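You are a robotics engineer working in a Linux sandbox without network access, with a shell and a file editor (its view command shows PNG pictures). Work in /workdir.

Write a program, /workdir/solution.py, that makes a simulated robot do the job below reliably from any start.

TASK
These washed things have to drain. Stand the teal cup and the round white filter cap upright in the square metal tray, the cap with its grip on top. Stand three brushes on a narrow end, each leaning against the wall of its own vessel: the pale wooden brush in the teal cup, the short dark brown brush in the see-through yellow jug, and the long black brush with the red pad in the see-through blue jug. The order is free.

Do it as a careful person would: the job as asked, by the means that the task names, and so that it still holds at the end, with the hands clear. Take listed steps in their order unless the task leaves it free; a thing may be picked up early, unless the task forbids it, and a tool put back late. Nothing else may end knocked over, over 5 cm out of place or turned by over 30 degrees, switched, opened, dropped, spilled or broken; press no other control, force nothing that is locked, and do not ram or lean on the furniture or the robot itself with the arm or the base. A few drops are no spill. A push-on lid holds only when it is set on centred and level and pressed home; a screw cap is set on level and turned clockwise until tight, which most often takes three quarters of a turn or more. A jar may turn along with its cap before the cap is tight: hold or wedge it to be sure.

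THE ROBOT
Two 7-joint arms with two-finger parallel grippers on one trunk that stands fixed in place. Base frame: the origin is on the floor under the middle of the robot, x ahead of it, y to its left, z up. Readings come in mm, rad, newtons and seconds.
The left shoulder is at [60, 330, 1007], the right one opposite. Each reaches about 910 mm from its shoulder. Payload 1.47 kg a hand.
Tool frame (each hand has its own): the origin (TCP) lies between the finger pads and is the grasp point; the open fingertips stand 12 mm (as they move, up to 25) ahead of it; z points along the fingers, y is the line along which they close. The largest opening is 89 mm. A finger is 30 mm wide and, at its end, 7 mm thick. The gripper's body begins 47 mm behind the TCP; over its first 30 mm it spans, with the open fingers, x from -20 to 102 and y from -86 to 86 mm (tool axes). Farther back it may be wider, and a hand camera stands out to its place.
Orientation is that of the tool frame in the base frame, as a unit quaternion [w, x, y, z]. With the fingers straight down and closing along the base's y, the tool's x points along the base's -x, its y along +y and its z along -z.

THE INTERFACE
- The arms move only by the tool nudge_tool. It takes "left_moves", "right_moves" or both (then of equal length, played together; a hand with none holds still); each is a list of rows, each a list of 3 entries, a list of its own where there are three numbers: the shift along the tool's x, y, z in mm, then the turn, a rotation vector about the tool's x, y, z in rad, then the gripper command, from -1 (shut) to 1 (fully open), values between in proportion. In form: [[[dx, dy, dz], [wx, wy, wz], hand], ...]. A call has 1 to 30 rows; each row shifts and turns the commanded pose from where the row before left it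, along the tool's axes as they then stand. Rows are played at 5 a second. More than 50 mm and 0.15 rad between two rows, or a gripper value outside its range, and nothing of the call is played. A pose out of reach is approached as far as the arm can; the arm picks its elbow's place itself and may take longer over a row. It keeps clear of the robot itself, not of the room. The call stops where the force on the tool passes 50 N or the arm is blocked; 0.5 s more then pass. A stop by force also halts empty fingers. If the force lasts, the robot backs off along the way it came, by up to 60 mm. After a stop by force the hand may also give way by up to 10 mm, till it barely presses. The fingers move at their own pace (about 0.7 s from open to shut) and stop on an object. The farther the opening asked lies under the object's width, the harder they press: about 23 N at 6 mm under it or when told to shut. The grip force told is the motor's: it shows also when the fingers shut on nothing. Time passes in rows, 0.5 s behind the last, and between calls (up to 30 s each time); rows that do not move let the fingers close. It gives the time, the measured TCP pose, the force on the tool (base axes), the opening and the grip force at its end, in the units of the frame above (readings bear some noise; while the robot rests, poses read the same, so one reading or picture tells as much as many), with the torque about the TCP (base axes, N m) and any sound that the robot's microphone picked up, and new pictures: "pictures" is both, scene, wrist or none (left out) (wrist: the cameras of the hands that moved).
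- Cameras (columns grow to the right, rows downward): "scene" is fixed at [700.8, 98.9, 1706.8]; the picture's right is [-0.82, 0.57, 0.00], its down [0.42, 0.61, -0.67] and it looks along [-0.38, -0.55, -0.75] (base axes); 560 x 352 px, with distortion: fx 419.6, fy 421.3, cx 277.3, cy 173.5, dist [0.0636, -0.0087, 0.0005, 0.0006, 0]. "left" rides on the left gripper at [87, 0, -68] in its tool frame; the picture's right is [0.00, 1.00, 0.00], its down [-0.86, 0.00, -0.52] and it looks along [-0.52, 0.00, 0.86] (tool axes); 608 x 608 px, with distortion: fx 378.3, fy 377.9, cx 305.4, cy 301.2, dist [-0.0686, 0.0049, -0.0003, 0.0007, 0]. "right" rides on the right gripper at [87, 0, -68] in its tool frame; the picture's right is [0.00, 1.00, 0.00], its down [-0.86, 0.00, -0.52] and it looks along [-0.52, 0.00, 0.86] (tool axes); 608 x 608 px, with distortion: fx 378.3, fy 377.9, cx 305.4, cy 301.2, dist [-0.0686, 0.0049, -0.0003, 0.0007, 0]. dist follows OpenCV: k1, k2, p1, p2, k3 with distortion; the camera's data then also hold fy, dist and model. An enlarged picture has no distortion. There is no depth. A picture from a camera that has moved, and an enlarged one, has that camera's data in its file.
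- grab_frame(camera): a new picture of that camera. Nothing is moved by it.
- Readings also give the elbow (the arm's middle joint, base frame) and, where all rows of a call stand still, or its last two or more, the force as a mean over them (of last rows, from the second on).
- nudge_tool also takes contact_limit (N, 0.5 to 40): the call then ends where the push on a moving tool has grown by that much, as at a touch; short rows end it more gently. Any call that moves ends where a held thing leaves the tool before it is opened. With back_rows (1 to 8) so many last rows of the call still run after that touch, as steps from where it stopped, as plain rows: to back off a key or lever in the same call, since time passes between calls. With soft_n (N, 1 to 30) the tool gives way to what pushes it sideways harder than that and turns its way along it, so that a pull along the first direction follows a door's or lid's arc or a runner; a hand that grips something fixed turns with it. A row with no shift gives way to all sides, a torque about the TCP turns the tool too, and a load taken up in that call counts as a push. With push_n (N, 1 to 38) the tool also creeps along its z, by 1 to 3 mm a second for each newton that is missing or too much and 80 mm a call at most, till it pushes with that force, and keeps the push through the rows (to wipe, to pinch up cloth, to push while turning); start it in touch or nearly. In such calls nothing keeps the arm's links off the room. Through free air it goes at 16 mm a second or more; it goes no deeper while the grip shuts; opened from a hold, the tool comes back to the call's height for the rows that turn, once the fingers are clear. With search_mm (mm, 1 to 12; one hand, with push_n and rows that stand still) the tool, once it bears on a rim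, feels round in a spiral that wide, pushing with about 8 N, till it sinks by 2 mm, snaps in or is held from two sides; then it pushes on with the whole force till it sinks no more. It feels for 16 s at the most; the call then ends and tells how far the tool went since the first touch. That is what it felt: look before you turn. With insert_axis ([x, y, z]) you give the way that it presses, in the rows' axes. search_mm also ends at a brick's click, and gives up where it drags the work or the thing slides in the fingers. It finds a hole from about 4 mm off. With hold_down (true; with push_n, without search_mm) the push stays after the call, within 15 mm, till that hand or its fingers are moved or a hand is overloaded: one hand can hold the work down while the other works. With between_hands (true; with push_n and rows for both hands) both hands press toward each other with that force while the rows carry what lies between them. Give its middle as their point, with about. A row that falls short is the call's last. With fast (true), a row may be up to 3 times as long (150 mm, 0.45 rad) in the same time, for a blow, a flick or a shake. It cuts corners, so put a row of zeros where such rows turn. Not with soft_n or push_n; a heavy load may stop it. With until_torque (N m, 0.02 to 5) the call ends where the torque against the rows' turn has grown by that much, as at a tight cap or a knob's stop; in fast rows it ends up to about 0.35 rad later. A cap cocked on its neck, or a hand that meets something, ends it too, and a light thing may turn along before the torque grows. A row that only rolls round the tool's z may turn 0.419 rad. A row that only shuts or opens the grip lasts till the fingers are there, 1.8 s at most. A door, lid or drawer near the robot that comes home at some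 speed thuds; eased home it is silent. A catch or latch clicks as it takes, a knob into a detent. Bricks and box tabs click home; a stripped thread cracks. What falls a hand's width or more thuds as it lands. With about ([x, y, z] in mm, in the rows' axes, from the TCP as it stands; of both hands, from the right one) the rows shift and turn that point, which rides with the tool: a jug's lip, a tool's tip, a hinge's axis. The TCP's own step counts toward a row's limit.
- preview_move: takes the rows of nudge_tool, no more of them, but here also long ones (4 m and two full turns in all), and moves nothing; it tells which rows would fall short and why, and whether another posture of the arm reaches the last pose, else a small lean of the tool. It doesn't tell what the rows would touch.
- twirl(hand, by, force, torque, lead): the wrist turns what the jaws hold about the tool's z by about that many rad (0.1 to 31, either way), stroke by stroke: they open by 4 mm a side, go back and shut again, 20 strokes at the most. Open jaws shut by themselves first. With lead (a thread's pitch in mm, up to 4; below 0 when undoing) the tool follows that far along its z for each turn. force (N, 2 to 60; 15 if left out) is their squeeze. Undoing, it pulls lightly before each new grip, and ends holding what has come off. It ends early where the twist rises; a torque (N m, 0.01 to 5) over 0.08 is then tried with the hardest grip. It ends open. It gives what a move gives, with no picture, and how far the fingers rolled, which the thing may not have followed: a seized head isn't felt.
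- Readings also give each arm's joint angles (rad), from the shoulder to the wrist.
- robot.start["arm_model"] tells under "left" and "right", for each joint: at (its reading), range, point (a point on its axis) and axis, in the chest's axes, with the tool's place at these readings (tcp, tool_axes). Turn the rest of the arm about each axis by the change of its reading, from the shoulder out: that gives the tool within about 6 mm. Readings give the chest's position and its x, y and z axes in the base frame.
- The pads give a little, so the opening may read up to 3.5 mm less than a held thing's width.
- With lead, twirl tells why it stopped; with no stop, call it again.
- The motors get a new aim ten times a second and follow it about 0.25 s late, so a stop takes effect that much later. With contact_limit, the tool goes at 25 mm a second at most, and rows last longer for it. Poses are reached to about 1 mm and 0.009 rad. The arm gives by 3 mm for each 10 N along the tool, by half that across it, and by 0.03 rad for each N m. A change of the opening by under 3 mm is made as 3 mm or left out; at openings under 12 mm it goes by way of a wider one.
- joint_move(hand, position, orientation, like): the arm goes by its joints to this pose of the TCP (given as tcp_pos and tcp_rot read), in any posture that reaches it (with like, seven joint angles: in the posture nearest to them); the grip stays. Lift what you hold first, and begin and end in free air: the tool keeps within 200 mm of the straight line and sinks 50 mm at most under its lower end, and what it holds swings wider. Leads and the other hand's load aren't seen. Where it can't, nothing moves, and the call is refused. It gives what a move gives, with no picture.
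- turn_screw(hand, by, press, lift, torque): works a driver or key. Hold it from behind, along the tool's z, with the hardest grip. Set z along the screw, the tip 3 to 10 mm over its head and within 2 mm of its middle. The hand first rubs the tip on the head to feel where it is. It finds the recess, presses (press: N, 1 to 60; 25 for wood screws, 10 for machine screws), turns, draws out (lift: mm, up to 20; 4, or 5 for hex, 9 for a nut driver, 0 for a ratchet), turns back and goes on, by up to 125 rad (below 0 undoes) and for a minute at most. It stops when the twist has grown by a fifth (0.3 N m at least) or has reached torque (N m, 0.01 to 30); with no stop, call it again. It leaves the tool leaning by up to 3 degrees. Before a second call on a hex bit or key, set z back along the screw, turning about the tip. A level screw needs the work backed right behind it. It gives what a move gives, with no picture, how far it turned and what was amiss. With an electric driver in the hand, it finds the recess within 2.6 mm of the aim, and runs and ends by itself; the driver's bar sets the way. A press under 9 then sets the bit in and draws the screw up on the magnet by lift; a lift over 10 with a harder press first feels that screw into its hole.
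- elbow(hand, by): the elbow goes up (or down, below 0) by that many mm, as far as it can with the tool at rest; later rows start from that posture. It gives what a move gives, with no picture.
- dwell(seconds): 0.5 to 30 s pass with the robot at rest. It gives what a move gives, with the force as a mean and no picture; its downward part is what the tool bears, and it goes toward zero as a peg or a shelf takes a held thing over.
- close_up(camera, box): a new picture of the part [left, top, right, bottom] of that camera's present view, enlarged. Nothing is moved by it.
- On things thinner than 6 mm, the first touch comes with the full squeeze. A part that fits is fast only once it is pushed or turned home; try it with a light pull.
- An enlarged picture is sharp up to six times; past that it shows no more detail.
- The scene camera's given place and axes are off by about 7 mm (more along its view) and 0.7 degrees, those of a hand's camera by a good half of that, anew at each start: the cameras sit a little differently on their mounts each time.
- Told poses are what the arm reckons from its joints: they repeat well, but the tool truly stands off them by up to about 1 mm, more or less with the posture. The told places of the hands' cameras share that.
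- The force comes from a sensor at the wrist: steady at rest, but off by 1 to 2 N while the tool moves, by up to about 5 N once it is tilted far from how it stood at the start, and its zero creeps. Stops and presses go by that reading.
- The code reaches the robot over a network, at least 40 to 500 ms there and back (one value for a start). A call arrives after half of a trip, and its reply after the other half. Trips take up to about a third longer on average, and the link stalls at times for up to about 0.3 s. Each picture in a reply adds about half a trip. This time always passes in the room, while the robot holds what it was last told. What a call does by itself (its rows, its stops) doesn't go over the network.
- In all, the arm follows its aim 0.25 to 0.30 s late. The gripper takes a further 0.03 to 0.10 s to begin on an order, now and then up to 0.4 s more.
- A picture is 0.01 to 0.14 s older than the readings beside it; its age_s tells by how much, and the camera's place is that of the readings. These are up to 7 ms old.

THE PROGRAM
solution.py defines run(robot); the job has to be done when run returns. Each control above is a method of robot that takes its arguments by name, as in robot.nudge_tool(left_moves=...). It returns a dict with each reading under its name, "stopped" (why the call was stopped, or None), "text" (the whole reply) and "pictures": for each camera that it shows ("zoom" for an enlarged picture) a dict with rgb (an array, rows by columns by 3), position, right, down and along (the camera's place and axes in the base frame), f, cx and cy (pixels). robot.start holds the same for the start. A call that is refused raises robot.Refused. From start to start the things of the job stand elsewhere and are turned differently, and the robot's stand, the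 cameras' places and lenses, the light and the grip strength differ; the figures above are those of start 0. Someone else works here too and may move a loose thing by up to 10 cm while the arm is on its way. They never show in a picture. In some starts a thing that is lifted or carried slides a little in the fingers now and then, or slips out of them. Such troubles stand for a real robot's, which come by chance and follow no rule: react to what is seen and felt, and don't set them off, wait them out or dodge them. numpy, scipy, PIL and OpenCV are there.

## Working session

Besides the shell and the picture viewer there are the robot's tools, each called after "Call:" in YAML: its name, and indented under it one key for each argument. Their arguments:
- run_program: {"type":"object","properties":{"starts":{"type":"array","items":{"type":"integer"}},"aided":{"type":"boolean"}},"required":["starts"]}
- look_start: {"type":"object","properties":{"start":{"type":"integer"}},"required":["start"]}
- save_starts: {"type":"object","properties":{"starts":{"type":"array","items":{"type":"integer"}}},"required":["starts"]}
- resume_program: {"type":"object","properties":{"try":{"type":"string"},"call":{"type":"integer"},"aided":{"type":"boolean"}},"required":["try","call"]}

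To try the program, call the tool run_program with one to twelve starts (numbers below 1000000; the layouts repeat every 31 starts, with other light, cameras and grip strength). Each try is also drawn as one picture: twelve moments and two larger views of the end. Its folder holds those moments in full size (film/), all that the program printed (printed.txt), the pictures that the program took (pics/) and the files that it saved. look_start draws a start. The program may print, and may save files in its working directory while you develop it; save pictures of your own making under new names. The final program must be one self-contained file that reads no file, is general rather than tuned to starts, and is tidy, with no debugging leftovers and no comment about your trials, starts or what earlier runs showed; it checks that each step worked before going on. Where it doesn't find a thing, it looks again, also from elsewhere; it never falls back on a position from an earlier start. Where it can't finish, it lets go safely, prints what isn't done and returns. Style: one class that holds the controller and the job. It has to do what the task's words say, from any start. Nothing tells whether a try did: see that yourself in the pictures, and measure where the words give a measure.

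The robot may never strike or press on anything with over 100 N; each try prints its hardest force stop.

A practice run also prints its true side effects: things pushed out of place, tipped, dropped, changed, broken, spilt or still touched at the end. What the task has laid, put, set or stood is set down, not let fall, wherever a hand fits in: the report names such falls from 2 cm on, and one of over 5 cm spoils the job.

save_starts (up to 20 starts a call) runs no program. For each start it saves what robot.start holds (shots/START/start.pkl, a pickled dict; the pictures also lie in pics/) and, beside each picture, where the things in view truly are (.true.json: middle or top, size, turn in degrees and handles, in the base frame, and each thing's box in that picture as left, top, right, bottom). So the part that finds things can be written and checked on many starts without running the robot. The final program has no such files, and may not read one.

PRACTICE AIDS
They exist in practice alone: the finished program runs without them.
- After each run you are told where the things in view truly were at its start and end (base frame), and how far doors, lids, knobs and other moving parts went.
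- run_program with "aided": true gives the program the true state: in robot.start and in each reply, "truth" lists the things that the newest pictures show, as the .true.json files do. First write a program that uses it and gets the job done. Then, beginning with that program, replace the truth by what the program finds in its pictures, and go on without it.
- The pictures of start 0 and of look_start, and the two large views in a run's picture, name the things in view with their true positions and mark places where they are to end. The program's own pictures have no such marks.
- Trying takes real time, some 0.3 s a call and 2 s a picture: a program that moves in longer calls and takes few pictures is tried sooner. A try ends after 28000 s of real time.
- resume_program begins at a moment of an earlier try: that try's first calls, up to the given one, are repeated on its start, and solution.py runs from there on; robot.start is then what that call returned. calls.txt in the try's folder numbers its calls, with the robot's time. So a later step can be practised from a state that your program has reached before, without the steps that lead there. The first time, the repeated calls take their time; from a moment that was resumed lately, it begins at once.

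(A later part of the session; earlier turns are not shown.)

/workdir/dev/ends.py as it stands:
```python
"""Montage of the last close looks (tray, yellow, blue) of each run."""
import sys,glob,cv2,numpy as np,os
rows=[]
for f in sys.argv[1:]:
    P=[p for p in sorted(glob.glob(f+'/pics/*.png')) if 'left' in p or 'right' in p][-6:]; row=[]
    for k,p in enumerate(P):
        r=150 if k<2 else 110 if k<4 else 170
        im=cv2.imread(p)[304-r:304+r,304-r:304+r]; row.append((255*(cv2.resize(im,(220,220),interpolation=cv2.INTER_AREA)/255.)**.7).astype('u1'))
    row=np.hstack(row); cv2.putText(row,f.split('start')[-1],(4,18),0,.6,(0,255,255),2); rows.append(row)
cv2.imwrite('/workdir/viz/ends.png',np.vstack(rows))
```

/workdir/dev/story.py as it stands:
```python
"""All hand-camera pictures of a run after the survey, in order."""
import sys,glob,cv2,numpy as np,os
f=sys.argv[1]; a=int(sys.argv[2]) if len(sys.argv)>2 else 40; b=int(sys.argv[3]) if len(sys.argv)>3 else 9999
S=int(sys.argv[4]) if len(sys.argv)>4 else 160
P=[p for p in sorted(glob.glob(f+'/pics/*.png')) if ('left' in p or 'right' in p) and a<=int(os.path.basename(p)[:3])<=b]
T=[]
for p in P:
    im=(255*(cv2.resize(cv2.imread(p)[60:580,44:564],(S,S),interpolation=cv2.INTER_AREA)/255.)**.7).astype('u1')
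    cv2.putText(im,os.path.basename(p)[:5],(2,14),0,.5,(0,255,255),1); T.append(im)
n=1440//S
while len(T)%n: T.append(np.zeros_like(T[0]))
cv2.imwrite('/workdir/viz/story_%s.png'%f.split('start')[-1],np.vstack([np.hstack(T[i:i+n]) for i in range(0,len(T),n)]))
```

```bash
cd /workdir; sed -n 1270,1660p dev/core.py
```

```text
    def look_around(self, angles):
        """The hands' views of the whole counter, with a swing and a dip for each of its spots."""
        views = []
        for hand in HANDS:
            for spot, (swing, dip) in zip(self.spots(), angles):
                if hand in self.hands_near(spot):
                    views += self.look_from(hand, spot, 420, swing, dip)
            self.park(hand)
        return views

    def calibrate(self, views, reaches):
        self.at = self.fit(views, {name: self.standing(name, T) for name, T in self.at.items()}, reaches, True)

    def find_counter(self):
        """Find the row of bottles by the scene camera; if that is unsure, the hands look out from their rests."""
        views = [self.scene, self.snap("scene")]
        for bearings in ((), (-30, 30)):
            for hand in HANDS:
                for bearing in bearings:
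                    ahead = carry(turn(Z, bearing * DEG), 800 * X) + (self.table + 60) * Z
                    views += self.look_from(hand, self.arms[hand].shoulder * [1, 1, 0] + ahead, 560, 0, 35)
                self.park(hand)
            match, T = self.sweep(views, ROOM, shift(self.table * Z), shift(750 * X), (450, 950), 22, swing=1.4)
            if match >= SEEN:
                break
        self.at[ROOM] = T

    def survey(self):
        """Find the things, the counter's height and the cameras' errors; look again while something is missing."""
        first = [self.view(self.state["pictures"][hand], hand) for hand in HANDS]
        self.park_both()
        self.find_counter()
        far, near = self.overview(), []
        for angles in (((25, 55), (0, 85), (-25, 65)), ((-25, 75), (25, 55), (25, 85)), ((0, 65), (-50, 65), (0, 45))):
            near += self.look_around(angles)
            level, area, views = shift(self.table * Z), self.at[ROOM] @ shift(WORK_MIDDLE), near + far
            missing = [name for name in MODELS if name not in self.at]
            self.at.update({name: self.sweep(near or far, name, level, area, WORK_HALF, 10, count=3)[1]
                            for name in missing if name != CAP})
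            self.calibrate(near + first, (12, 8, 5, 3))
            self.calibrate(views + first, (25, 18, 12, 8, 5, 3, 2, 2))
            self.at[ROOM] = self.sweep(views, ROOM, self.at[ROOM], shift(self.middle(ROOM)), (90, 90), 12, swing=0.3)[1]
            doubtful = [name for name in missing if name == CAP or self.match(views, name, self.at[name]) < SEEN]
            self.at = {name: T for name, T in self.at.items() if name not in doubtful}
            for name in doubtful:
                match, T = self.sweep(views, name, shift(self.table * Z), area, WORK_HALF, 5, count=6)
                if match < SEEN and len(near) > 6:
                    match, T = self.fallen(views, name, area, WORK_HALF)
                if match >= SEEN:
                    self.at[name] = T
            if len(self.at) == len(MODELS):
                break
        for hand in HANDS:
            spot = min(self.spots(), key=lambda spot: np.linalg.norm(spot - self.arms[hand].shoulder))
            if hand in self.hands_near(spot):
                views += self.look_from(hand, spot, 330, 75, 85) + self.look_from(hand, spot, 330, -75, 85)
                self.park(hand)
        for _ in range(2):
            self.calibrate(views + first, (8, 5, 3, 2, 2))

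    def best_of(self, views, name, guess, rival):
        """The match and pose of a thing fitted where it was, unless the rival pair fits clearly better."""
        stay = self.fit(views, {name: guess(name, self.at[name])}, (8, 5, 3, 2))[name]
        match = self.match(views, name, stay)
        return rival if rival[0] > max(match + 0.1, SEEN) else (match, stay)

    def leaning(self, views, name, vessel):
        """The match and pose of a brush that stands or leans anyhow in a vessel."""
        there = self.at[vessel]
        poses = [there @ turn(Z, spin * DEG) @ turn(Y, (lean - 90) * DEG) @ turn(X, roll * DEG)
                 for spin, lean, roll in product(range(0, 360, 18), (2, 11, 19, 27, 37, 50, 70, 90), range(0, 360, 90))]
        poses = np.array([shift(MODELS[vessel].floor * Z) @ self.laid(name, T, there[:3, 3]) for T in poses])
        shifts = np.array(list(product(range(-36, 37, 9), range(-36, 37, 9), [0])))
        return self.search(views, name, poses, shifts, 6, self.loose, count=6)

    def relocated(self, views, name):
        """The match and pose of a thing that may have been pushed aside, or have settled in its vessel."""
        if name in LEANS and self.is_in(name):
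            rival = self.leaning(views, name, VESSEL[name])
        else:
            rival = self.sweep(views, name, self.at[name], shift(self.middle(name)), (115, 115), 6, swing=0.7)
        return self.best_of(views, name, self.resting, rival)

    def note(self, name, T):
        """Take T as a thing's pose. If it has been moved, so has what stands in it."""
        turns = [T @ turn(Z, 2 * np.pi * k / MODELS[name].symmetry) for k in range(MODELS[name].symmetry)]
        T = min(turns, key=lambda turned: apart(turned, self.at[name])[1])
        if self.differ(name, T, self.at[name]) > 8:
            self.at.update({inner: T @ inverse(self.at[name]) @ self.at[inner] for inner in self.contents(name)})
        self.at[name] = T

    def locate(self, views, name):
        """Update a thing's pose from the views. Returns whether it was seen."""
        match, T = self.relocated(views, name)
        seen = match >= SEEN or match >= GLIMPSED and self.differ(name, T, self.at[name]) < 6
        if seen:
            self.note(name, T)
        return seen

    def proof(self, views, name, T):
        """The match that T needs where the arm hides much: a big change takes more, above all if little shows."""
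        change = self.differ(name, T, self.at[name])
        return SEEN + min(change / 200, 0.1) if change < 10 or self.in_view(views, name, T) else PLAIN

    def locate_load(self, views):
        """Update how the held thing sits in the fingers, in which it may slide and swing."""
        load, tool = self.load, self.tool(self.load.hand)

        def held(_, T):
            return T, tool, np.array([3, 0.3, 3, 0.01, 0.04, 0.01])

        poses = np.array([tool @ turn(Y, angle) @ load.pose for angle in np.linspace(-0.8, 0.8, 21)])
        shifts = np.array(list(product(range(-24, 25, 6), [0], range(-18, 31, 6)))) @ tool[:3, :3].T
        match, T = self.best_of(views, load.name, held, self.search(views, load.name, poses, shifts, 4, held))
        if match >= max(self.proof(views, load.name, T), self.match(views, load.name, self.at[load.name]) + 0.1):
            self.at[load.name], load.pose = T, inverse(tool) @ T

    def propped(self, views, name, place):
        """The match and pose of a thing that is propped up or perched anyhow near place."""
        angles = product(range(0, 360, 18), range(0, 180, 18), range(0, 360 // MODELS[name].symmetry, 30))
        poses = np.array([self.laid(name, turn(Z, spin * DEG) @ turn(X, tilt * DEG) @ turn(Z, roll * DEG), place)
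                          for spin, tilt, roll in angles])
        shifts = np.array(list(product(range(-48, 49, 12), range(-48, 49, 12), range(0, 46, 15))))
        return self.search(views, name, poses, shifts, 8, self.loose, count=8)

    def fallen(self, views, name, area, extent):
        """The match and pose of a thing that may lie on any face in the area, or stand in its vessel."""
        found = [self.sweep(views, name, self.laid(name, turn(face, DEG), area[:3, 3]), area, extent, 6)
                 for face in (0 * X, *FACES.get(name, ()))]
        if name in LEANS and VESSEL[name] in self.at:
            found.append(self.leaning(views, name, VESSEL[name]))
        match, T = max(found, key=itemgetter(0))
        rival = self.propped(views, name, carry(T, MODELS[name].middle))
        return rival if rival[0] > match + 0.1 else (match, T)

    def recover(self, name, place):
        """Search for a thing that may have fallen: first round place, then all over the counter."""
        views = self.look_at(place, (360, 0, 85), (380, 50, 60), (380, -50, 60))
        stay = self.relocated(views, name)[0] if name in self.at else 0
        match, T = self.fallen(views, name, shift(place), (200, 200))
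        if match < SEEN and stay < GLIMPSED:
            views = self.overview() + self.look_around(((0, 75), (0, 75), (0, 75)))
            match, T = self.fallen(views, name, self.at[ROOM] @ shift(WORK_MIDDLE), WORK_HALF)
        if match >= max(SEEN, stay + 0.1):
            self.at[name] = T
        elif stay < GLIMPSED:
            self.at.pop(name, None)

    def inspect(self, first, *others):
        """Look at things that stand together from near by, and search for those that aren't where they were."""
        views = self.look_at(self.middle(first), (300, -25, 85), (320, 40, 60))
        for name in (first, *others):
            place = self.middle(name)
            if self.at[name][2, 2] < LEVEL and not (name in LEANS and self.is_in(name)):
                del self.at[name]  # it may have rolled on
            if name not in self.at or not self.locate(views, name):
                self.recover(name, place)

    def review(self):
        """From afar, check that nothing has been moved, and look closely at what has."""
        self.park_both()
        views = self.overview()
        for name in [name for name in self.at if name != ROOM and not self.is_in(name)]:
            match, T = self.relocated(views, name)
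            if match >= SEEN and self.differ(name, T, self.at[name]) > 15:
                self.inspect(name, *self.contents(name))

    # ------------------------------------------------------------ handling

    def park_both(self):
        for hand in HANDS:
            self.park(hand)

    def glance(self, hand, name):
        """Views of a thing by a hand as it stands and by the scene camera."""
        return [self.snap(hand), *self.zoom(self.middle(name), 170)]

    def still_held(self):
        """Whether the load is still in the fingers. If not, it is looked for below them."""
        load, place = self.load, self.middle(self.load.name)
        if self.state["stopped"]:
            self.play(load.hand, [], still=5)
        if self.width(load.hand) > 0.45 * load.width:
            return True
        self.load = None
        del self.at[load.name]
        self.line(load.hand, shift(60 * Z) @ self.tool(load.hand), contact_limit=8)
        self.recover(load.name, place * [1, 1, 0] + (self.table + 20) * Z)
        return False

    def take(self, name, taking):
        """Grip a thing and lift it, looking before and after the way down. Returns whether it is held.

        These looks may mislead; once they have raised a false alarm, only a plain one counts.
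        """
        hand, planned, wary = taking.hand, self.at[name], not self.misses(name)
        self.tries.append(Record(name=name, pose=planned, tool=taking.tools[1]))
        self.grip[hand], sure = taking.opening, SEEN if wary else PLAIN
        if self.travel(hand, taking.tools[0], taking.postures[0]):
            return False
        match, T = self.relocated(self.glance(hand, name), name)
        moved = self.differ(name, T, planned) > 10
        if match >= sure:
            self.note(name, T)
        if (moved or match < GLIMPSED) and (wary or match >= sure):
            self.inspect(name, *self.contents(name))
            return False
        before, tool, lifted = self.at[name] @ inverse(planned) @ taking.tools
        self.line(hand, before, still=0)
        touched = self.line(hand, tool, step=10, still=2, contact_limit=5)
        match, T = self.relocated(self.glance(hand, name), name)
        if match >= sure and self.differ(name, T, self.at[name]) > 14:
            self.note(name, T)
        elif not touched:
            self.set_grip(hand, 0)
            if abs(self.width(hand) - taking.width) < taking.slack:
                riders = {inner: inverse(self.at[name]) @ self.at[inner] for inner in self.contents(name)}
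                self.load = Record(name=name, hand=hand, width=self.width(hand), riders=riders,
                                   pose=inverse(self.tool(hand)) @ self.at[name])
                self.line(hand, lifted, step=15)
                return self.still_held()
            self.set_grip(hand, taking.opening)
        self.line(hand, before, step=12)
        self.inspect(name, *self.contents(name))
        return False

    def replan(self, seats, vessel):
        """The best placing for the load as it is held now; seats right below it are preferred."""
        load = self.load
        hold = Record(hand=load.hand, tool=inverse(load.pose), width=load.width, cost=0,
                      postures=[self.joints(load.hand)])
        for seat in seats:
            distance, angle = apart(seat.way[0], self.at[load.name])
            seat.cost += min(distance / 25 + 5 * angle, 1.5)
        return self.placing(load.name, [hold], seats, vessel)

    def look_at_seat(self, move):
        """Locate the load and its vessel, and adapt the move's way.

        Returns how far the way's end has shifted: infinitely far if the vessel is gone.
        """
        load, vessel, end = self.load, move.vessel, move.tools[2]
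        views = self.glance(load.hand, load.name)
        self.locate_load(views)
        if vessel:
            was, (match, T) = self.at[vessel], self.relocated(views, vessel)
            if self.in_view(views, vessel, T) and match >= self.proof(views, vessel, T):
                self.note(vessel, T)
            elif self.in_view(views, vessel, was) and self.match(views, vessel, was) < GLIMPSED:
                return np.inf
            move.seat.way = self.at[vessel] @ inverse(was) @ move.seat.way
        tools = move.seat.way @ inverse(load.pose)
        move.tools = np.array([*tools, shift((move.tools[3] - end)[:3, 3]) @ tools[2]])
        distance, angle = apart(end, tools[2])
        return distance + 60 * angle

    def put(self, move):
        """Set the load down at its seat, looking before and on the way down; failing that, take it back."""
        hand, name = self.load.hand, self.load.name
        origin = self.tool(hand), self.joints(hand)
        for _ in range(6):
            stop = self.travel(hand, move.tools[0], move.postures[0])
            if not self.still_held():
                return
            change = self.look_at_seat(move)
            if change < 8 and not stop:
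                above = move.tools[0]
                self.line(hand, above, still=0)
                stop = self.line(hand, move.tools[1], step=10, still=2, contact_limit=5)
                if not self.still_held():
                    return
                change = self.look_at_seat(move)
                if change < 12 and not stop:
                    self.line(hand, shift((HOVER - 2) * Z) @ move.tools[2], step=3)
                    self.line(hand, shift(-40 * Z) @ move.tools[2], step=1, contact_limit=3)
                    self.release((move.tools[3] - move.tools[2])[:3, 3])
                    self.inspect(*filter(None, (move.vessel, name)))
                    return
                self.line(hand, above, step=12)
                if not self.still_held():
                    return
            if np.isinf(change):
                break
            move = move.vessel and self.replan(self.seats(name), move.vessel)
            move = move or self.replan(self.counter_seats(name), None)
            if move is None:
                break
        self.travel(hand, *origin)
        if self.still_held():
            self.let_go()
        self.inspect(VESSEL[name], *self.contents(VESSEL[name]))

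    def release(self, away):
        """Open the fingers as far as there is room, and draw them back by the shift away."""
        load, hand = self.load, self.load.hand
        leaving = np.array([shift(share * away) @ self.tool(hand) for share in (0, 0.15, 0.35, 0.6, 1)])
        tree = self.obstacles(hand)
        spare = next((s for s in (22, 14, 9) if self.hand_room(tree, leaving, load.width + s).min() > 0.8), 5)
        self.load = None
        for more in (0, 4, 8):
            self.set_grip(hand, min(max(load.width, self.width(hand)) + (more or spare), OPEN))
            if self.width(hand) > load.width + min(spare - 2.5, 6):
                break
        self.line(hand, leaving[-1], step=10)

    def let_go(self):
        """Set the load down on whatever is below it."""
        hand, name = self.load.hand, self.load.name
        drop = carry(self.at[name], MODELS[name].corners)[:, 2].min() - self.table
        self.line(hand, shift(-max(drop + 8, 2) * Z) @ self.tool(hand), step=2.5, contact_limit=3)
        self.release(-60 * self.tool(hand)[:3, 2])
        self.inspect(name)

    # ------------------------------------------------------------- the job

    def is_done(self, name):
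        """Whether a thing stands on its vessel's floor: upright, or on its end against the wall."""
        if not self.is_in(name):
            return False
        vessel, T = MODELS[VESSEL[name]], inverse(self.at[VESSEL[name]]) @ self.at[name]
        points = carry(T, MODELS[name].points)
        if abs(points[:, 2].min() - vessel.floor) > 8:
            return False
        if name not in LEANS:
            return T[2, 2] > np.cos(8 * DEG) and not (name == CAP and self.is_in(CAP, CUP))
        on_bristles = name == PALE and T[2, 2] > np.sin(20 * DEG)  # there it rests without the wall
        if on_bristles or not np.cos(42 * DEG) < abs(T[2, 0]) < np.cos(4 * DEG):
            return False
        upper = points[(points[:, 2] > vessel.rim / 2) & (points[:, 2] < vessel.rim)]
        return beyond(vessel.walls, upper).max() > -7

    def next_move(self, names):
        """The first of the things that can go straight to its vessel, else one that can after a detour."""
        for planner, name in product((self.plan, self.detour), names):
            move = planner(name)
            if move:
                return name, move
        return None, None

    def check_all(self):
        """Look closely at everything once more, and search for what is missing."""
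        for vessel in (TRAY, YELLOW, BLUE):
            if vessel in self.at:
                self.inspect(vessel, *self.contents(vessel))
        for name in MODELS:
            if name not in self.at:
                self.recover(name, self.spots()[1])
            elif name in VESSEL and not self.is_in(name):
                self.inspect(name)

    def work(self):
        self.survey()
        checked = False
        while True:
            tries = Counter(t.name for t in self.tries)
            todo = [name for name, vessel in VESSEL.items() if name in self.at and vessel in self.at
                    and tries[name] < 7 and not self.is_done(name) and (vessel != CUP or self.is_done(CUP))]
            name, move = self.next_move(todo)
            if move:
                if self.take(name, move.hold):
                    self.put(move)
                self.review()
            elif checked:
                return
            else:
                self.check_all()
            checked = not move

    def finish(self):
        """Leave the hands empty and clear, and say what isn't done."""
        if self.load:
            self.let_go()
        self.park_both()
        for name, vessel in VESSEL.items():
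            if not self.is_done(name):
                print(f"Not done: the {name} does not stand in the {vessel}.")


def run(robot):
    drainer = Drainer(robot)
    try:
        drainer.work()
    except Exception as error:  # whatever stops the work, the hands still have to let go
        print(f"The work was broken off: {error!r}")
    drainer.finish()
```

Call:
run_program:
  starts: [1450,1451,1452,1453,1454,1455,1456,1457]

```text
start 1450: the program ran to its end; ended at 497 s after 246 calls; force stops 0; side effects: none; picture: runs/043_start1450/film.png
truly, at the start (base frame, mm): clothes brush middle [442.0, -355.0, 904.0], turned 52.0 degrees; catch jug middle [675.0, -478.0, 951.0], turned -38.0 degrees; suede brush middle [573.0, -343.0, 914.0], turned -73.0 degrees; measuring jug middle [791.0, -218.0, 943.0], turned -38.0 degrees; steam water cup middle [521.0, -433.0, 926.0], turned -38.0 degrees; steel tray middle [481.0, -686.0, 916.0], turned 47.0 degrees; pump filter middle [343.0, -599.0, 912.0], turned -161.0 degrees; collar brush middle [359.0, -510.0, 914.0], turned -38.0 degrees
truly, at the end (base frame, mm): clothes brush middle [671.0, -498.0, 1019.0], turned -70.0 degrees; catch jug middle [675.0, -481.0, 951.0], turned -31.0 degrees; suede brush middle [785.0, -204.0, 945.0], turned -172.0 degrees; measuring jug middle [793.0, -216.0, 943.0], turned -43.0 degrees; steam water cup middle [453.0, -682.0, 930.0], turned -133.0 degrees; steel tray middle [481.0, -686.0, 916.0], turned 47.0 degrees; pump filter middle [561.0, -682.0, 916.0], turned -74.0 degrees; collar brush middle [463.0, -696.0, 960.0], turned -43.0 degrees
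truly, parts that move: water distiller switch turns from -7 (shut) to 7 (open) degrees: -7 at the start, -7 to -7 on the way, -7 at the end; water distiller head turns from 0 (shut) to 100 (open) degrees: -0 at the start, -0 to -0 on the way, -0 at the end; dial turns from 0 (shut) to 355 (open) degrees: 0 at the start, 0 to 0 on the way, 0 at the end; softener pump slides from 0 (shut) to 18 (open) mm: -0 at the start, -0 to -0 on the way, -0 at the end; detergent pump slides from 0 (shut) to 18 (open) mm: -0 at the start, -0 to -0 on the way, -0 at the end; oxy bleach pump slides from 0 (shut) to 18 (open) mm: -0 at the start, -0 to -0 on the way, -0 at the end; top rag chest drawer slides from 0 (shut) to 475 (open) mm: 0 at the start, 0 to 0 on the way, 0 at the end; second rag chest drawer slides from 0 (shut) to 475 (open) mm: 0 at the start, 0 to 0 on the way, 0 at the end

start 1451: the program ran to its end; ended at 524 s after 255 calls; force stops 0; side effects: none; picture: runs/043_start1451/film.png
truly, at the start (base frame, mm): clothes brush middle [552.0, -81.0, 903.0], turned 89.0 degrees; catch jug middle [799.0, 37.0, 950.0], turned -86.0 degrees; suede brush middle [684.0, 73.0, 913.0], turned -60.0 degrees; measuring jug middle [718.0, 209.0, 942.0], turned -33.0 degrees; steam water cup middle [661.0, -95.0, 925.0], turned -1.0 degrees; steel tray middle [778.0, -277.0, 915.0], turned -1.0 degrees; pump filter middle [587.0, -344.0, 911.0], turned -1.0 degrees; collar brush middle [546.0, -257.0, 913.0], turned 13.0 degrees
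truly, at the end (base frame, mm): clothes brush middle [766.0, 45.0, 1017.0], turned -162.0 degrees; catch jug middle [798.0, 36.0, 950.0], turned -87.0 degrees; suede brush middle [709.0, 221.0, 945.0], turned -152.0 degrees; measuring jug middle [718.0, 209.0, 942.0], turned -33.0 degrees; steam water cup middle [751.0, -263.0, 929.0], turned -91.0 degrees; steel tray middle [778.0, -277.0, 915.0], turned -1.0 degrees; pump filter middle [835.0, -306.0, 915.0], turned -1.0 degrees; collar brush middle [768.0, -263.0, 959.0], turned 179.0 degrees
truly, parts that move: water distiller head turns from 0 (shut) to 100 (open) degrees: -0 at the start, -0 to -0 on the way, -0 at the end; water distiller switch turns from -7 (shut) to 7 (open) degrees: -7 at the start, -7 to -7 on the way, -7 at the end; dial turns from 0 (shut) to 355 (open) degrees: 0 at the start, 0 to 0 on the way, 0 at the end; detergent pump slides from 0 (shut) to 18 (open) mm: -0 at the start, -0 to -0 on the way, -0 at the end; softener pump slides from 0 (shut) to 18 (open) mm: -0 at the start, -0 to -0 on the way, -0 at the end; oxy bleach pump slides from 0 (shut) to 18 (open) mm: -0 at the start, -0 to -0 on the way, -0 at the end

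start 1452: the program ran to its end; ended at 532 s after 226 calls; force stops 0; side effects: none; picture: runs/043_start1452/film.png
truly, at the start (base frame, mm): clothes brush middle [534.0, -27.0, 912.0], turned 97.0 degrees; catch jug middle [807.0, 21.0, 959.0], turned -77.0 degrees; suede brush middle [619.0, 71.0, 923.0], turned 159.0 degrees; measuring jug middle [684.0, 326.0, 952.0], turned 82.0 degrees; steam water cup middle [645.0, -27.0, 935.0], turned 7.0 degrees; steel tray middle [766.0, -213.0, 924.0], turned 78.0 degrees; pump filter middle [604.0, -283.0, 921.0], turned 7.0 degrees; collar brush middle [548.0, -220.0, 923.0], turned -1.0 degrees
truly, at the end (base frame, mm): clothes brush middle [774.0, 22.0, 1027.0], turned -149.0 degrees; catch jug middle [806.0, 21.0, 959.0], turned -78.0 degrees; suede brush middle [687.0, 311.0, 954.0], turned 37.0 degrees; measuring jug middle [684.0, 326.0, 952.0], turned 82.0 degrees; steam water cup middle [744.0, -196.0, 939.0], turned 78.0 degrees; steel tray middle [766.0, -213.0, 924.0], turned 78.0 degrees; pump filter middle [810.0, -280.0, 925.0], turned -12.0 degrees; collar brush middle [760.0, -200.0, 968.0], turned 168.0 degrees; denim patch middle [344.0, -622.0, 903.0], its own corners [[287.0, -705.0, 903.0], [422.0, -678.0, 904.0], [399.0, -542.0, 903.0], [265.0, -569.0, 905.0]], 100% lying open
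truly, parts that move: water distiller head turns from 0 (shut) to 100 (open) degrees: -0 at the start, -0 to -0 on the way, -0 at the end; water distiller switch turns from -7 (shut) to 7 (open) degrees: -7 at the start, -7 to -7 on the way, -7 at the end; top second findings cabinet drawer slides from 0 (shut) to 125 (open) mm: 0 at the start, 0 to 0 on the way, 0 at the end; top left findings cabinet drawer slides from 0 (shut) to 125 (open) mm: 0 at the start, 0 to 0 on the way, 0 at the end; dial turns from 0 (shut) to 355 (open) degrees: 0 at the start, 0 to 0 on the way, 0 at the end; detergent pump slides from 0 (shut) to 18 (open) mm: -0 at the start, -0 to -0 on the way, -0 at the end; softener pump slides from 0 (shut) to 18 (open) mm: -0 at the start, -0 to -0 on the way, -0 at the end; oxy bleach pump slides from 0 (shut) to 18 (open) mm: -0 at the start, -0 to -0 on the way, -0 at the end

start 1453: the program ran to its end; ended at 448 s after 215 calls; force stops 0; side effects: none; picture: runs/043_start1453/film.png
truly, at the start (base frame, mm): clothes brush middle [573.0, -39.0, 913.0], turned 94.0 degrees; catch jug middle [838.0, 15.0, 960.0], turned -57.0 degrees; suede brush middle [647.0, 91.0, 924.0], turned 90.0 degrees; measuring jug middle [721.0, 296.0, 953.0], turned -66.0 degrees; steam water cup middle [684.0, -43.0, 936.0], turned 4.0 degrees; steel tray middle [799.0, -223.0, 925.0], turned 95.0 degrees; pump filter middle [633.0, -298.0, 922.0], turned 4.0 degrees; collar brush middle [616.0, -209.0, 924.0], turned 4.0 degrees
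truly, at the end (base frame, mm): clothes brush middle [796.0, 21.0, 1027.0], turned -162.0 degrees; catch jug middle [838.0, 15.0, 960.0], turned -57.0 degrees; suede brush middle [718.0, 318.0, 955.0], turned 57.0 degrees; measuring jug middle [721.0, 296.0, 953.0], turned -66.0 degrees; steam water cup middle [796.0, -209.0, 940.0], turned -39.0 degrees; steel tray middle [799.0, -223.0, 925.0], turned 95.0 degrees; pump filter middle [747.0, -284.0, 926.0], turned 5.0 degrees; collar brush middle [807.0, -196.0, 969.0], turned -129.0 degrees; denim patch middle [358.0, -625.0, 904.0], its own corners [[298.0, -706.0, 904.0], [434.0, -684.0, 905.0], [417.0, -548.0, 904.0], [282.0, -569.0, 906.0]], 100% lying open
truly, parts that move: dial turns from 0 (shut) to 355 (open) degrees: 0 at the start, 0 to 0 on the way, 0 at the end; detergent pump slides from 0 (shut) to 18 (open) mm: -0 at the start, -0 to -0 on the way, -0 at the end; softener pump slides from 0 (shut) to 18 (open) mm: -0 at the start, -0 to -0 on the way, -0 at the end; water distiller switch turns from -7 (shut) to 7 (open) degrees: -7 at the start, -7 to -7 on the way, -7 at the end; water distiller head turns from 0 (shut) to 100 (open) degrees: -0 at the start, -0 to -0 on the way, -0 at the end; oxy bleach pump slides from 0 (shut) to 18 (open) mm: -0 at the start, -0 to -0 on the way, -0 at the end; top rag chest drawer slides from 0 (shut) to 475 (open) mm: 0 at the start, 0 to 0 on the way, 0 at the end

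start 1454: the program ran to its end; ended at 467 s after 219 calls; force stops 0; side effects: none; picture: runs/043_start1454/film.png
truly, at the start (base frame, mm): clothes brush middle [590.0, -110.0, 920.0], turned 84.0 degrees; catch jug middle [856.0, -104.0, 967.0], turned 92.0 degrees; suede brush middle [703.0, -1.0, 931.0], turned 126.0 degrees; measuring jug middle [797.0, 213.0, 960.0], turned -42.0 degrees; steam water cup middle [698.0, -134.0, 943.0], turned -6.0 degrees; steel tray middle [797.0, -327.0, 932.0], turned -6.0 degrees; pump filter middle [574.0, -365.0, 929.0], turned 117.0 degrees; collar brush middle [609.0, -291.0, 931.0], turned -6.0 degrees
truly, at the end (base frame, mm): clothes brush middle [830.0, -107.0, 1035.0], turned 149.0 degrees; catch jug middle [856.0, -104.0, 967.0], turned 91.0 degrees; suede brush middle [791.0, 226.0, 962.0], turned -11.0 degrees; measuring jug middle [798.0, 214.0, 960.0], turned -44.0 degrees; steam water cup middle [801.0, -311.0, 947.0], turned -51.0 degrees; steel tray middle [797.0, -327.0, 932.0], turned -6.0 degrees; pump filter middle [736.0, -375.0, 933.0], turned 174.0 degrees; collar brush middle [813.0, -300.0, 976.0], turned -141.0 degrees
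truly, parts that move: detergent pump slides from 0 (shut) to 18 (open) mm: -0 at the start, -0 to -0 on the way, -0 at the end; softener pump slides from 0 (shut) to 18 (open) mm: -0 at the start, -0 to -0 on the way, -0 at the end; water distiller switch turns from -7 (shut) to 7 (open) degrees: -7 at the start, -7 to -7 on the way, -7 at the end; water distiller head turns from 0 (shut) to 100 (open) degrees: -0 at the start, -0 to -0 on the way, -0 at the end; dial turns from 0 (shut) to 355 (open) degrees: 0 at the start, 0 to 0 on the way, 0 at the end; oxy bleach pump slides from 0 (shut) to 18 (open) mm: -0 at the start, -0 to -0 on the way, -0 at the end

start 1455: the program ran to its end; ended at 432 s after 217 calls; force stops 0; side effects: none; picture: runs/043_start1455/film.png
truly, at the start (base frame, mm): clothes brush middle [527.0, -118.0, 907.0], turned 84.0 degrees; catch jug middle [820.0, -88.0, 954.0], turned 96.0 degrees; suede brush middle [683.0, -24.0, 917.0], turned 153.0 degrees; measuring jug middle [798.0, 198.0, 946.0], turned 41.0 degrees; steam water cup middle [636.0, -141.0, 929.0], turned -6.0 degrees; steel tray middle [738.0, -332.0, 919.0], turned -6.0 degrees; pump filter middle [564.0, -369.0, 915.0], turned 37.0 degrees; collar brush middle [541.0, -292.0, 917.0], turned -6.0 degrees
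truly, at the end (base frame, mm): clothes brush middle [792.0, -96.0, 1021.0], turned 158.0 degrees; catch jug middle [820.0, -88.0, 954.0], turned 96.0 degrees; suede brush middle [792.0, 189.0, 949.0], turned 13.0 degrees; measuring jug middle [799.0, 198.0, 946.0], turned 42.0 degrees; steam water cup middle [712.0, -343.0, 933.0], turned -96.0 degrees; steel tray middle [738.0, -332.0, 919.0], turned -6.0 degrees; pump filter middle [801.0, -282.0, 919.0], turned -5.0 degrees; collar brush middle [728.0, -344.0, 963.0], turned 174.0 degrees
truly, parts that move: detergent pump slides from 0 (shut) to 18 (open) mm: -0 at the start, -0 to -0 on the way, -0 at the end; softener pump slides from 0 (shut) to 18 (open) mm: -0 at the start, -0 to -0 on the way, -0 at the end; water distiller head turns from 0 (shut) to 100 (open) degrees: -0 at the start, -0 to -0 on the way, -0 at the end; water distiller switch turns from -7 (shut) to 7 (open) degrees: -7 at the start, -7 to -7 on the way, -7 at the end; dial turns from 0 (shut) to 355 (open) degrees: 0 at the start, 0 to 0 on the way, 0 at the end; oxy bleach pump slides from 0 (shut) to 18 (open) mm: -0 at the start, -0 to -0 on the way, -0 at the end; top rag chest drawer slides from 0 (shut) to 475 (open) mm: 0 at the start, 0 to 0 on the way, 0 at the end; second rag chest drawer slides from 0 (shut) to 475 (open) mm: 0 at the start, 0 to 0 on the way, 0 at the end

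start 1456: the program ran to its end; ended at 492 s after 217 calls; force stops 0; side effects: none; picture: runs/043_start1456/film.png
truly, at the start (base frame, mm): clothes brush middle [526.0, -68.0, 912.0], turned 87.0 degrees; catch jug middle [803.0, -48.0, 959.0], turned 103.0 degrees; suede brush middle [653.0, 1.0, 922.0], turned 178.0 degrees; measuring jug middle [705.0, 205.0, 952.0], turned -168.0 degrees; steam water cup middle [640.0, -121.0, 935.0], turned -110.0 degrees; steel tray middle [720.0, -338.0, 924.0], turned 179.0 degrees; pump filter middle [517.0, -315.0, 920.0], turned 83.0 degrees; collar brush middle [547.0, -242.0, 922.0], turned -3.0 degrees
truly, at the end (base frame, mm): clothes brush middle [837.0, -59.0, 1027.0], turned 16.0 degrees; catch jug middle [805.0, -49.0, 959.0], turned 106.0 degrees; suede brush middle [729.0, 204.0, 954.0], turned -46.0 degrees; measuring jug middle [706.0, 205.0, 952.0], turned -168.0 degrees; steam water cup middle [694.0, -323.0, 939.0], turned -91.0 degrees; steel tray middle [720.0, -338.0, 924.0], turned 179.0 degrees; pump filter middle [776.0, -396.0, 924.0], turned -1.0 degrees; collar brush middle [711.0, -324.0, 968.0], turned 179.0 degrees; denim patch middle [239.0, -622.0, 903.0], its own corners [[169.0, -695.0, 902.0], [307.0, -691.0, 904.0], [307.0, -553.0, 903.0], [170.0, -557.0, 905.0]], 100% lying open
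truly, parts that move: detergent pump slides from 0 (shut) to 18 (open) mm: -0 at the start, -0 to -0 on the way, -0 at the end; softener pump slides from 0 (shut) to 18 (open) mm: -0 at the start, -0 to -0 on the way, -0 at the end; water distiller switch turns from -7 (shut) to 7 (open) degrees: -7 at the start, -7 to -7 on the way, -7 at the end; dial turns from 0 (shut) to 355 (open) degrees: 0 at the start, 0 to 0 on the way, 0 at the end; oxy bleach pump slides from 0 (shut) to 18 (open) mm: -0 at the start, -0 to -0 on the way, -0 at the end; water distiller head turns from 0 (shut) to 100 (open) degrees: -0 at the start, -0 to -0 on the way, -0 at the end; top rag chest drawer slides from 0 (shut) to 475 (open) mm: 0 at the start, 0 to 0 on the way, 0 at the end; second rag chest drawer slides from 0 (shut) to 475 (open) mm: 0 at the start, 0 to 0 on the way, 0 at the end

start 1457: the program ran to its end; ended at 420 s after 205 calls; force stops 0; side effects: none; picture: runs/043_start1457/film.png
truly, at the start (base frame, mm): clothes brush middle [395.0, -367.0, 910.0], turned 47.0 degrees; catch jug middle [616.0, -510.0, 957.0], turned -43.0 degrees; suede brush middle [535.0, -386.0, 921.0], turned 155.0 degrees; measuring jug middle [651.0, -322.0, 950.0], turned -103.0 degrees; steam water cup middle [466.0, -451.0, 933.0], turned -43.0 degrees; steel tray middle [431.0, -665.0, 922.0], turned -43.0 degrees; pump filter middle [287.0, -603.0, 919.0], turned 142.0 degrees; collar brush middle [218.0, -519.0, 921.0], turned 13.0 degrees
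truly, at the end (base frame, mm): clothes brush middle [610.0, -526.0, 1025.0], turned -72.0 degrees; catch jug middle [616.0, -511.0, 957.0], turned -41.0 degrees; suede brush middle [659.0, -299.0, 952.0], turned 47.0 degrees; measuring jug middle [651.0, -322.0, 950.0], turned -103.0 degrees; steam water cup middle [404.0, -658.0, 937.0], turned -134.0 degrees; steel tray middle [431.0, -665.0, 922.0], turned -43.0 degrees; pump filter middle [510.0, -665.0, 923.0], turned -13.0 degrees; collar brush middle [415.0, -670.0, 966.0], turned -44.0 degrees
truly, parts that move: water distiller switch turns from -7 (shut) to 7 (open) degrees: -7 at the start, -7 to -7 on the way, -7 at the end; water distiller head turns from 0 (shut) to 100 (open) degrees: -0 at the start, -0 to -0 on the way, -0 at the end; dial turns from 0 (shut) to 355 (open) degrees: 0 at the start, 0 to 0 on the way, 0 at the end; softener pump slides from 0 (shut) to 18 (open) mm: -0 at the start, -0 to -0 on the way, -0 at the end; detergent pump slides from 0 (shut) to 18 (open) mm: -0 at the start, -0 to -0 on the way, -0 at the end; oxy bleach pump slides from 0 (shut) to 18 (open) mm: -0 at the start, -0 to -0 on the way, -0 at the end; top rag chest drawer slides from 0 (shut) to 475 (open) mm: 0 at the start, 0 to 0 on the way, 0 at the end; second rag chest drawer slides from 0 (shut) to 475 (open) mm: 0 at the start, 0 to 0 on the way, 0 at the end
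```

```bash
cd /workdir; cat runs/043_start*/printed.txt; python dev/ends.py runs/043_start*; python dev/story.py runs/043_start1450; python dev/story.py runs/043_start1451; ls viz/story_145*
```

```text
viz/story_1450.png
viz/story_1451.png
```

View /workdir/viz/ends.png

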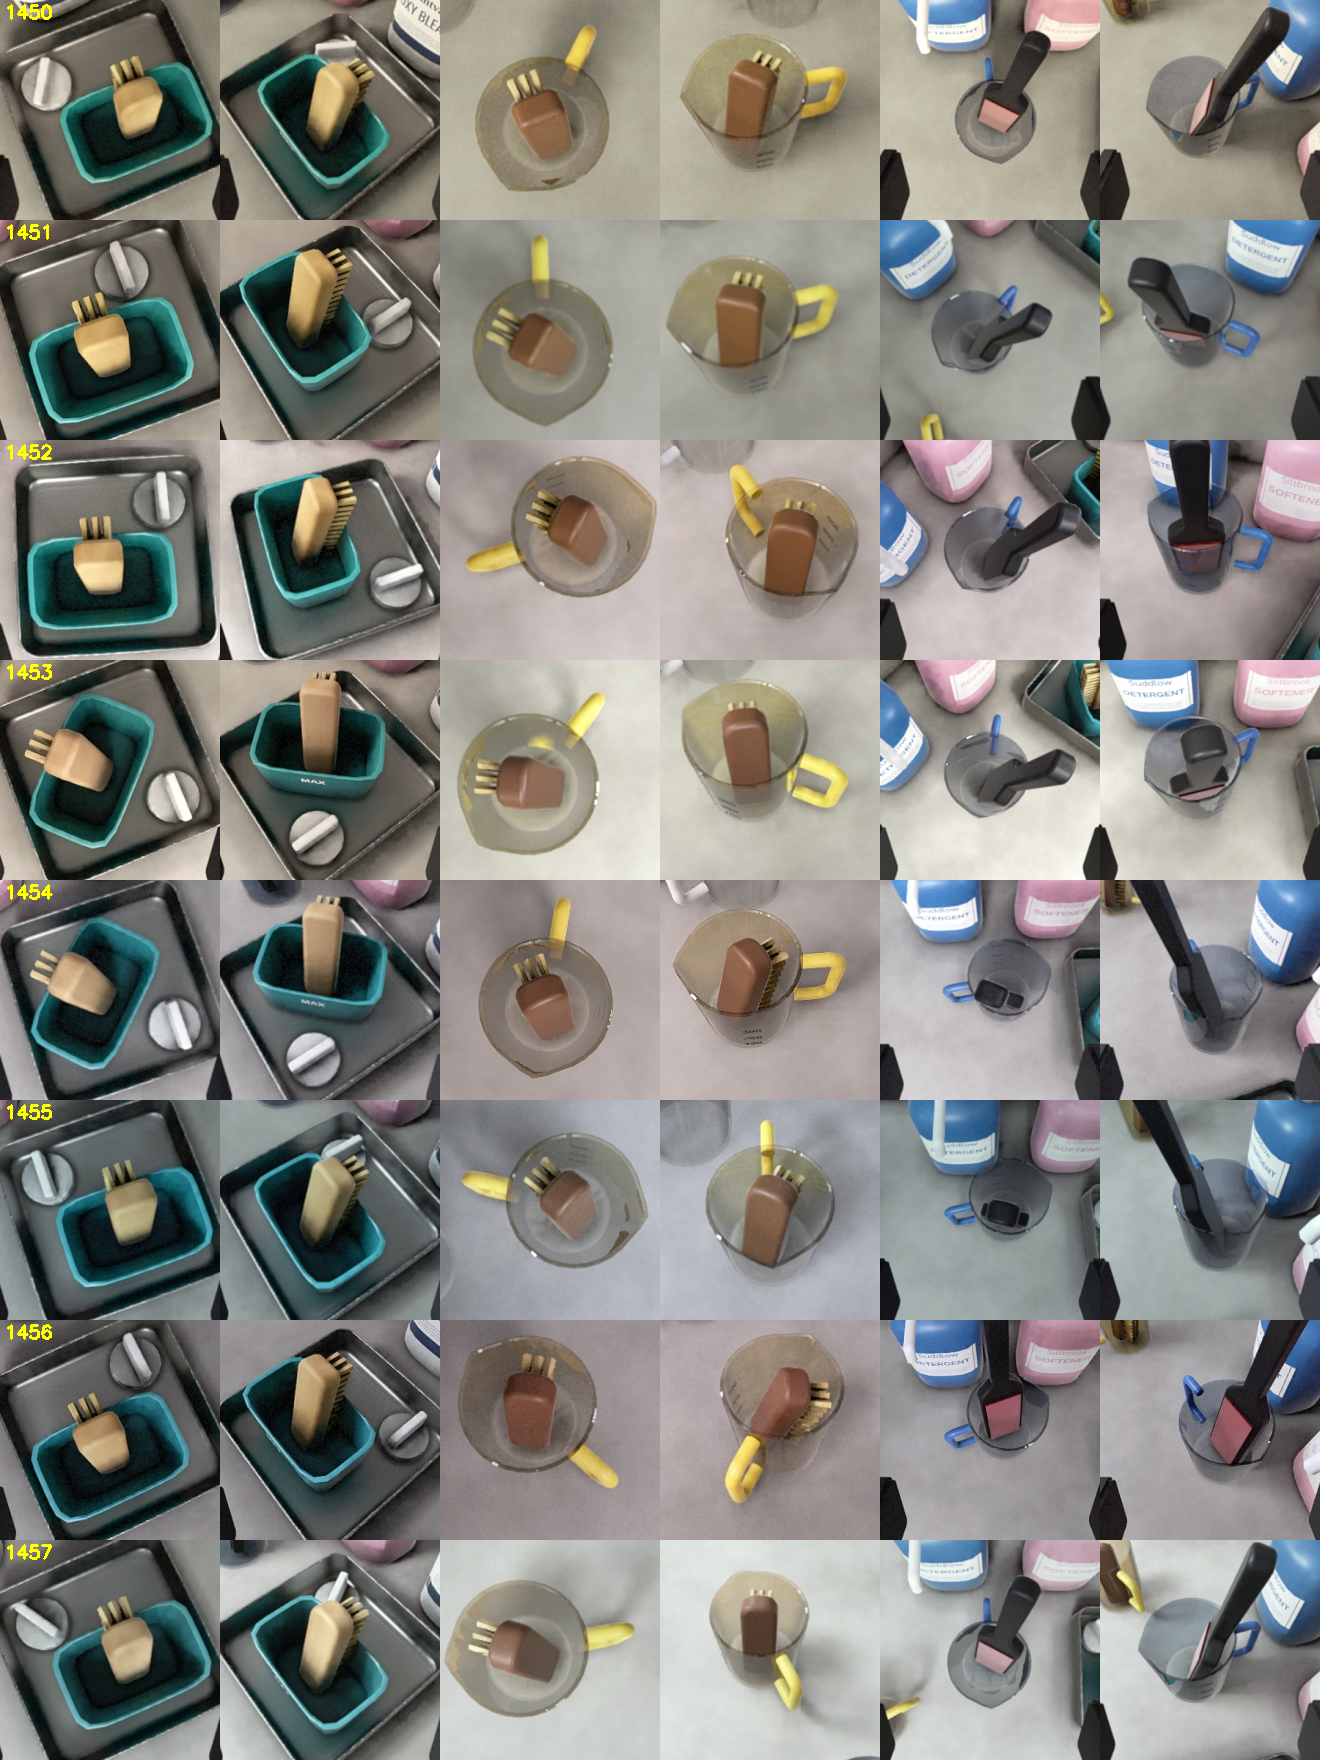

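View /workdir/viz/story_1450.png

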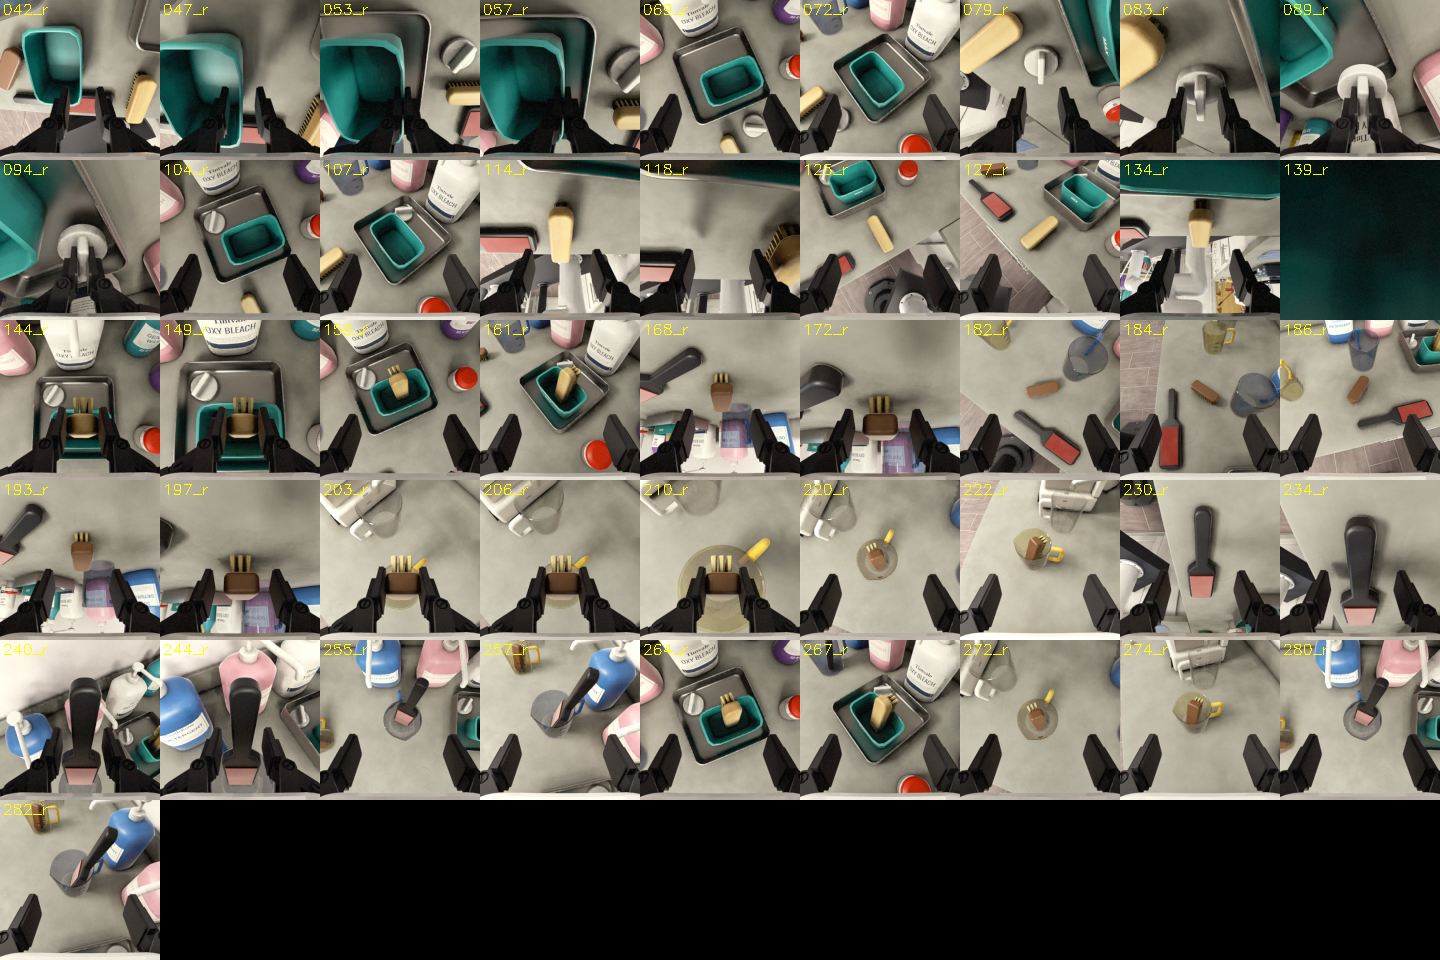

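View /workdir/viz/story_1451.png

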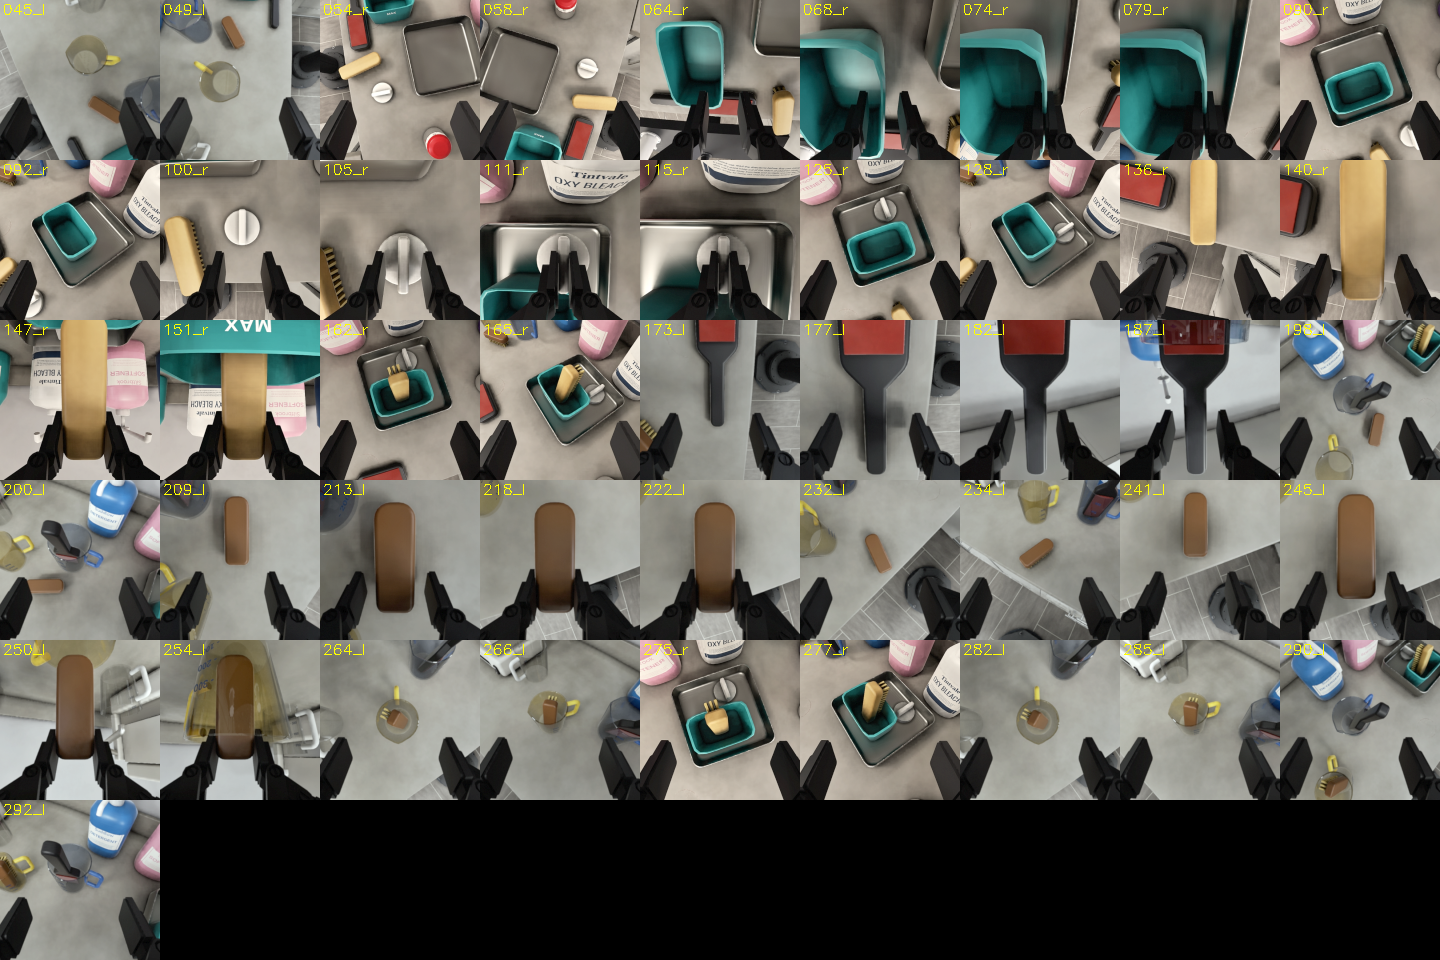

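```bash
cd /workdir; head -5 runs/043_start1450/calls.txt; grep -c . runs/043_start*/calls.txt; grep -i "left the tool" runs/043_start*/calls.txt | cut -c1-200; cat dev/story.py
```

```text
1 6.9 s nudge_tool
2 8.0 s nudge_tool
3 14.7 s nudge_tool
4 15.8 s nudge_tool
5 15.9 s grab_frame
runs/043_start1450/calls.txt:246
runs/043_start1451/calls.txt:255
runs/043_start1452/calls.txt:226
runs/043_start1453/calls.txt:215
runs/043_start1454/calls.txt:219
runs/043_start1455/calls.txt:217
runs/043_start1456/calls.txt:217
runs/043_start1457/calls.txt:205
"""All hand-camera pictures of a run after the survey, in order."""
import sys,glob,cv2,numpy as np,os
f=sys.argv[1]; a=int(sys.argv[2]) if len(sys.argv)>2 else 40; b=int(sys.argv[3]) if len(sys.argv)>3 else 9999
S=int(sys.argv[4]) if len(sys.argv)>4 else 160
P=[p for p in sorted(glob.glob(f+'/pics/*.png')) if ('left' in p or 'right' in p) and a<=int(os.path.basename(p)[:3])<=b]
T=[]
for p in P:
    im=(255*(cv2.resize(cv2.imread(p)[60:580,44:564],(S,S),interpolation=cv2.INTER_AREA)/255.)**.7).astype('u1')
    cv2.putText(im,os.path.basename(p)[:5],(2,14),0,.5,(0,255,255),1); T.append(im)
n=1440//S
while len(T)%n: T.append(np.zeros_like(T[0]))
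cv2.imwrite('/workdir/viz/story_%s.png'%f.split('start')[-1],np.vstack([np.hstack(T[i:i+n]) for i in range(0,len(T),n)]))
```

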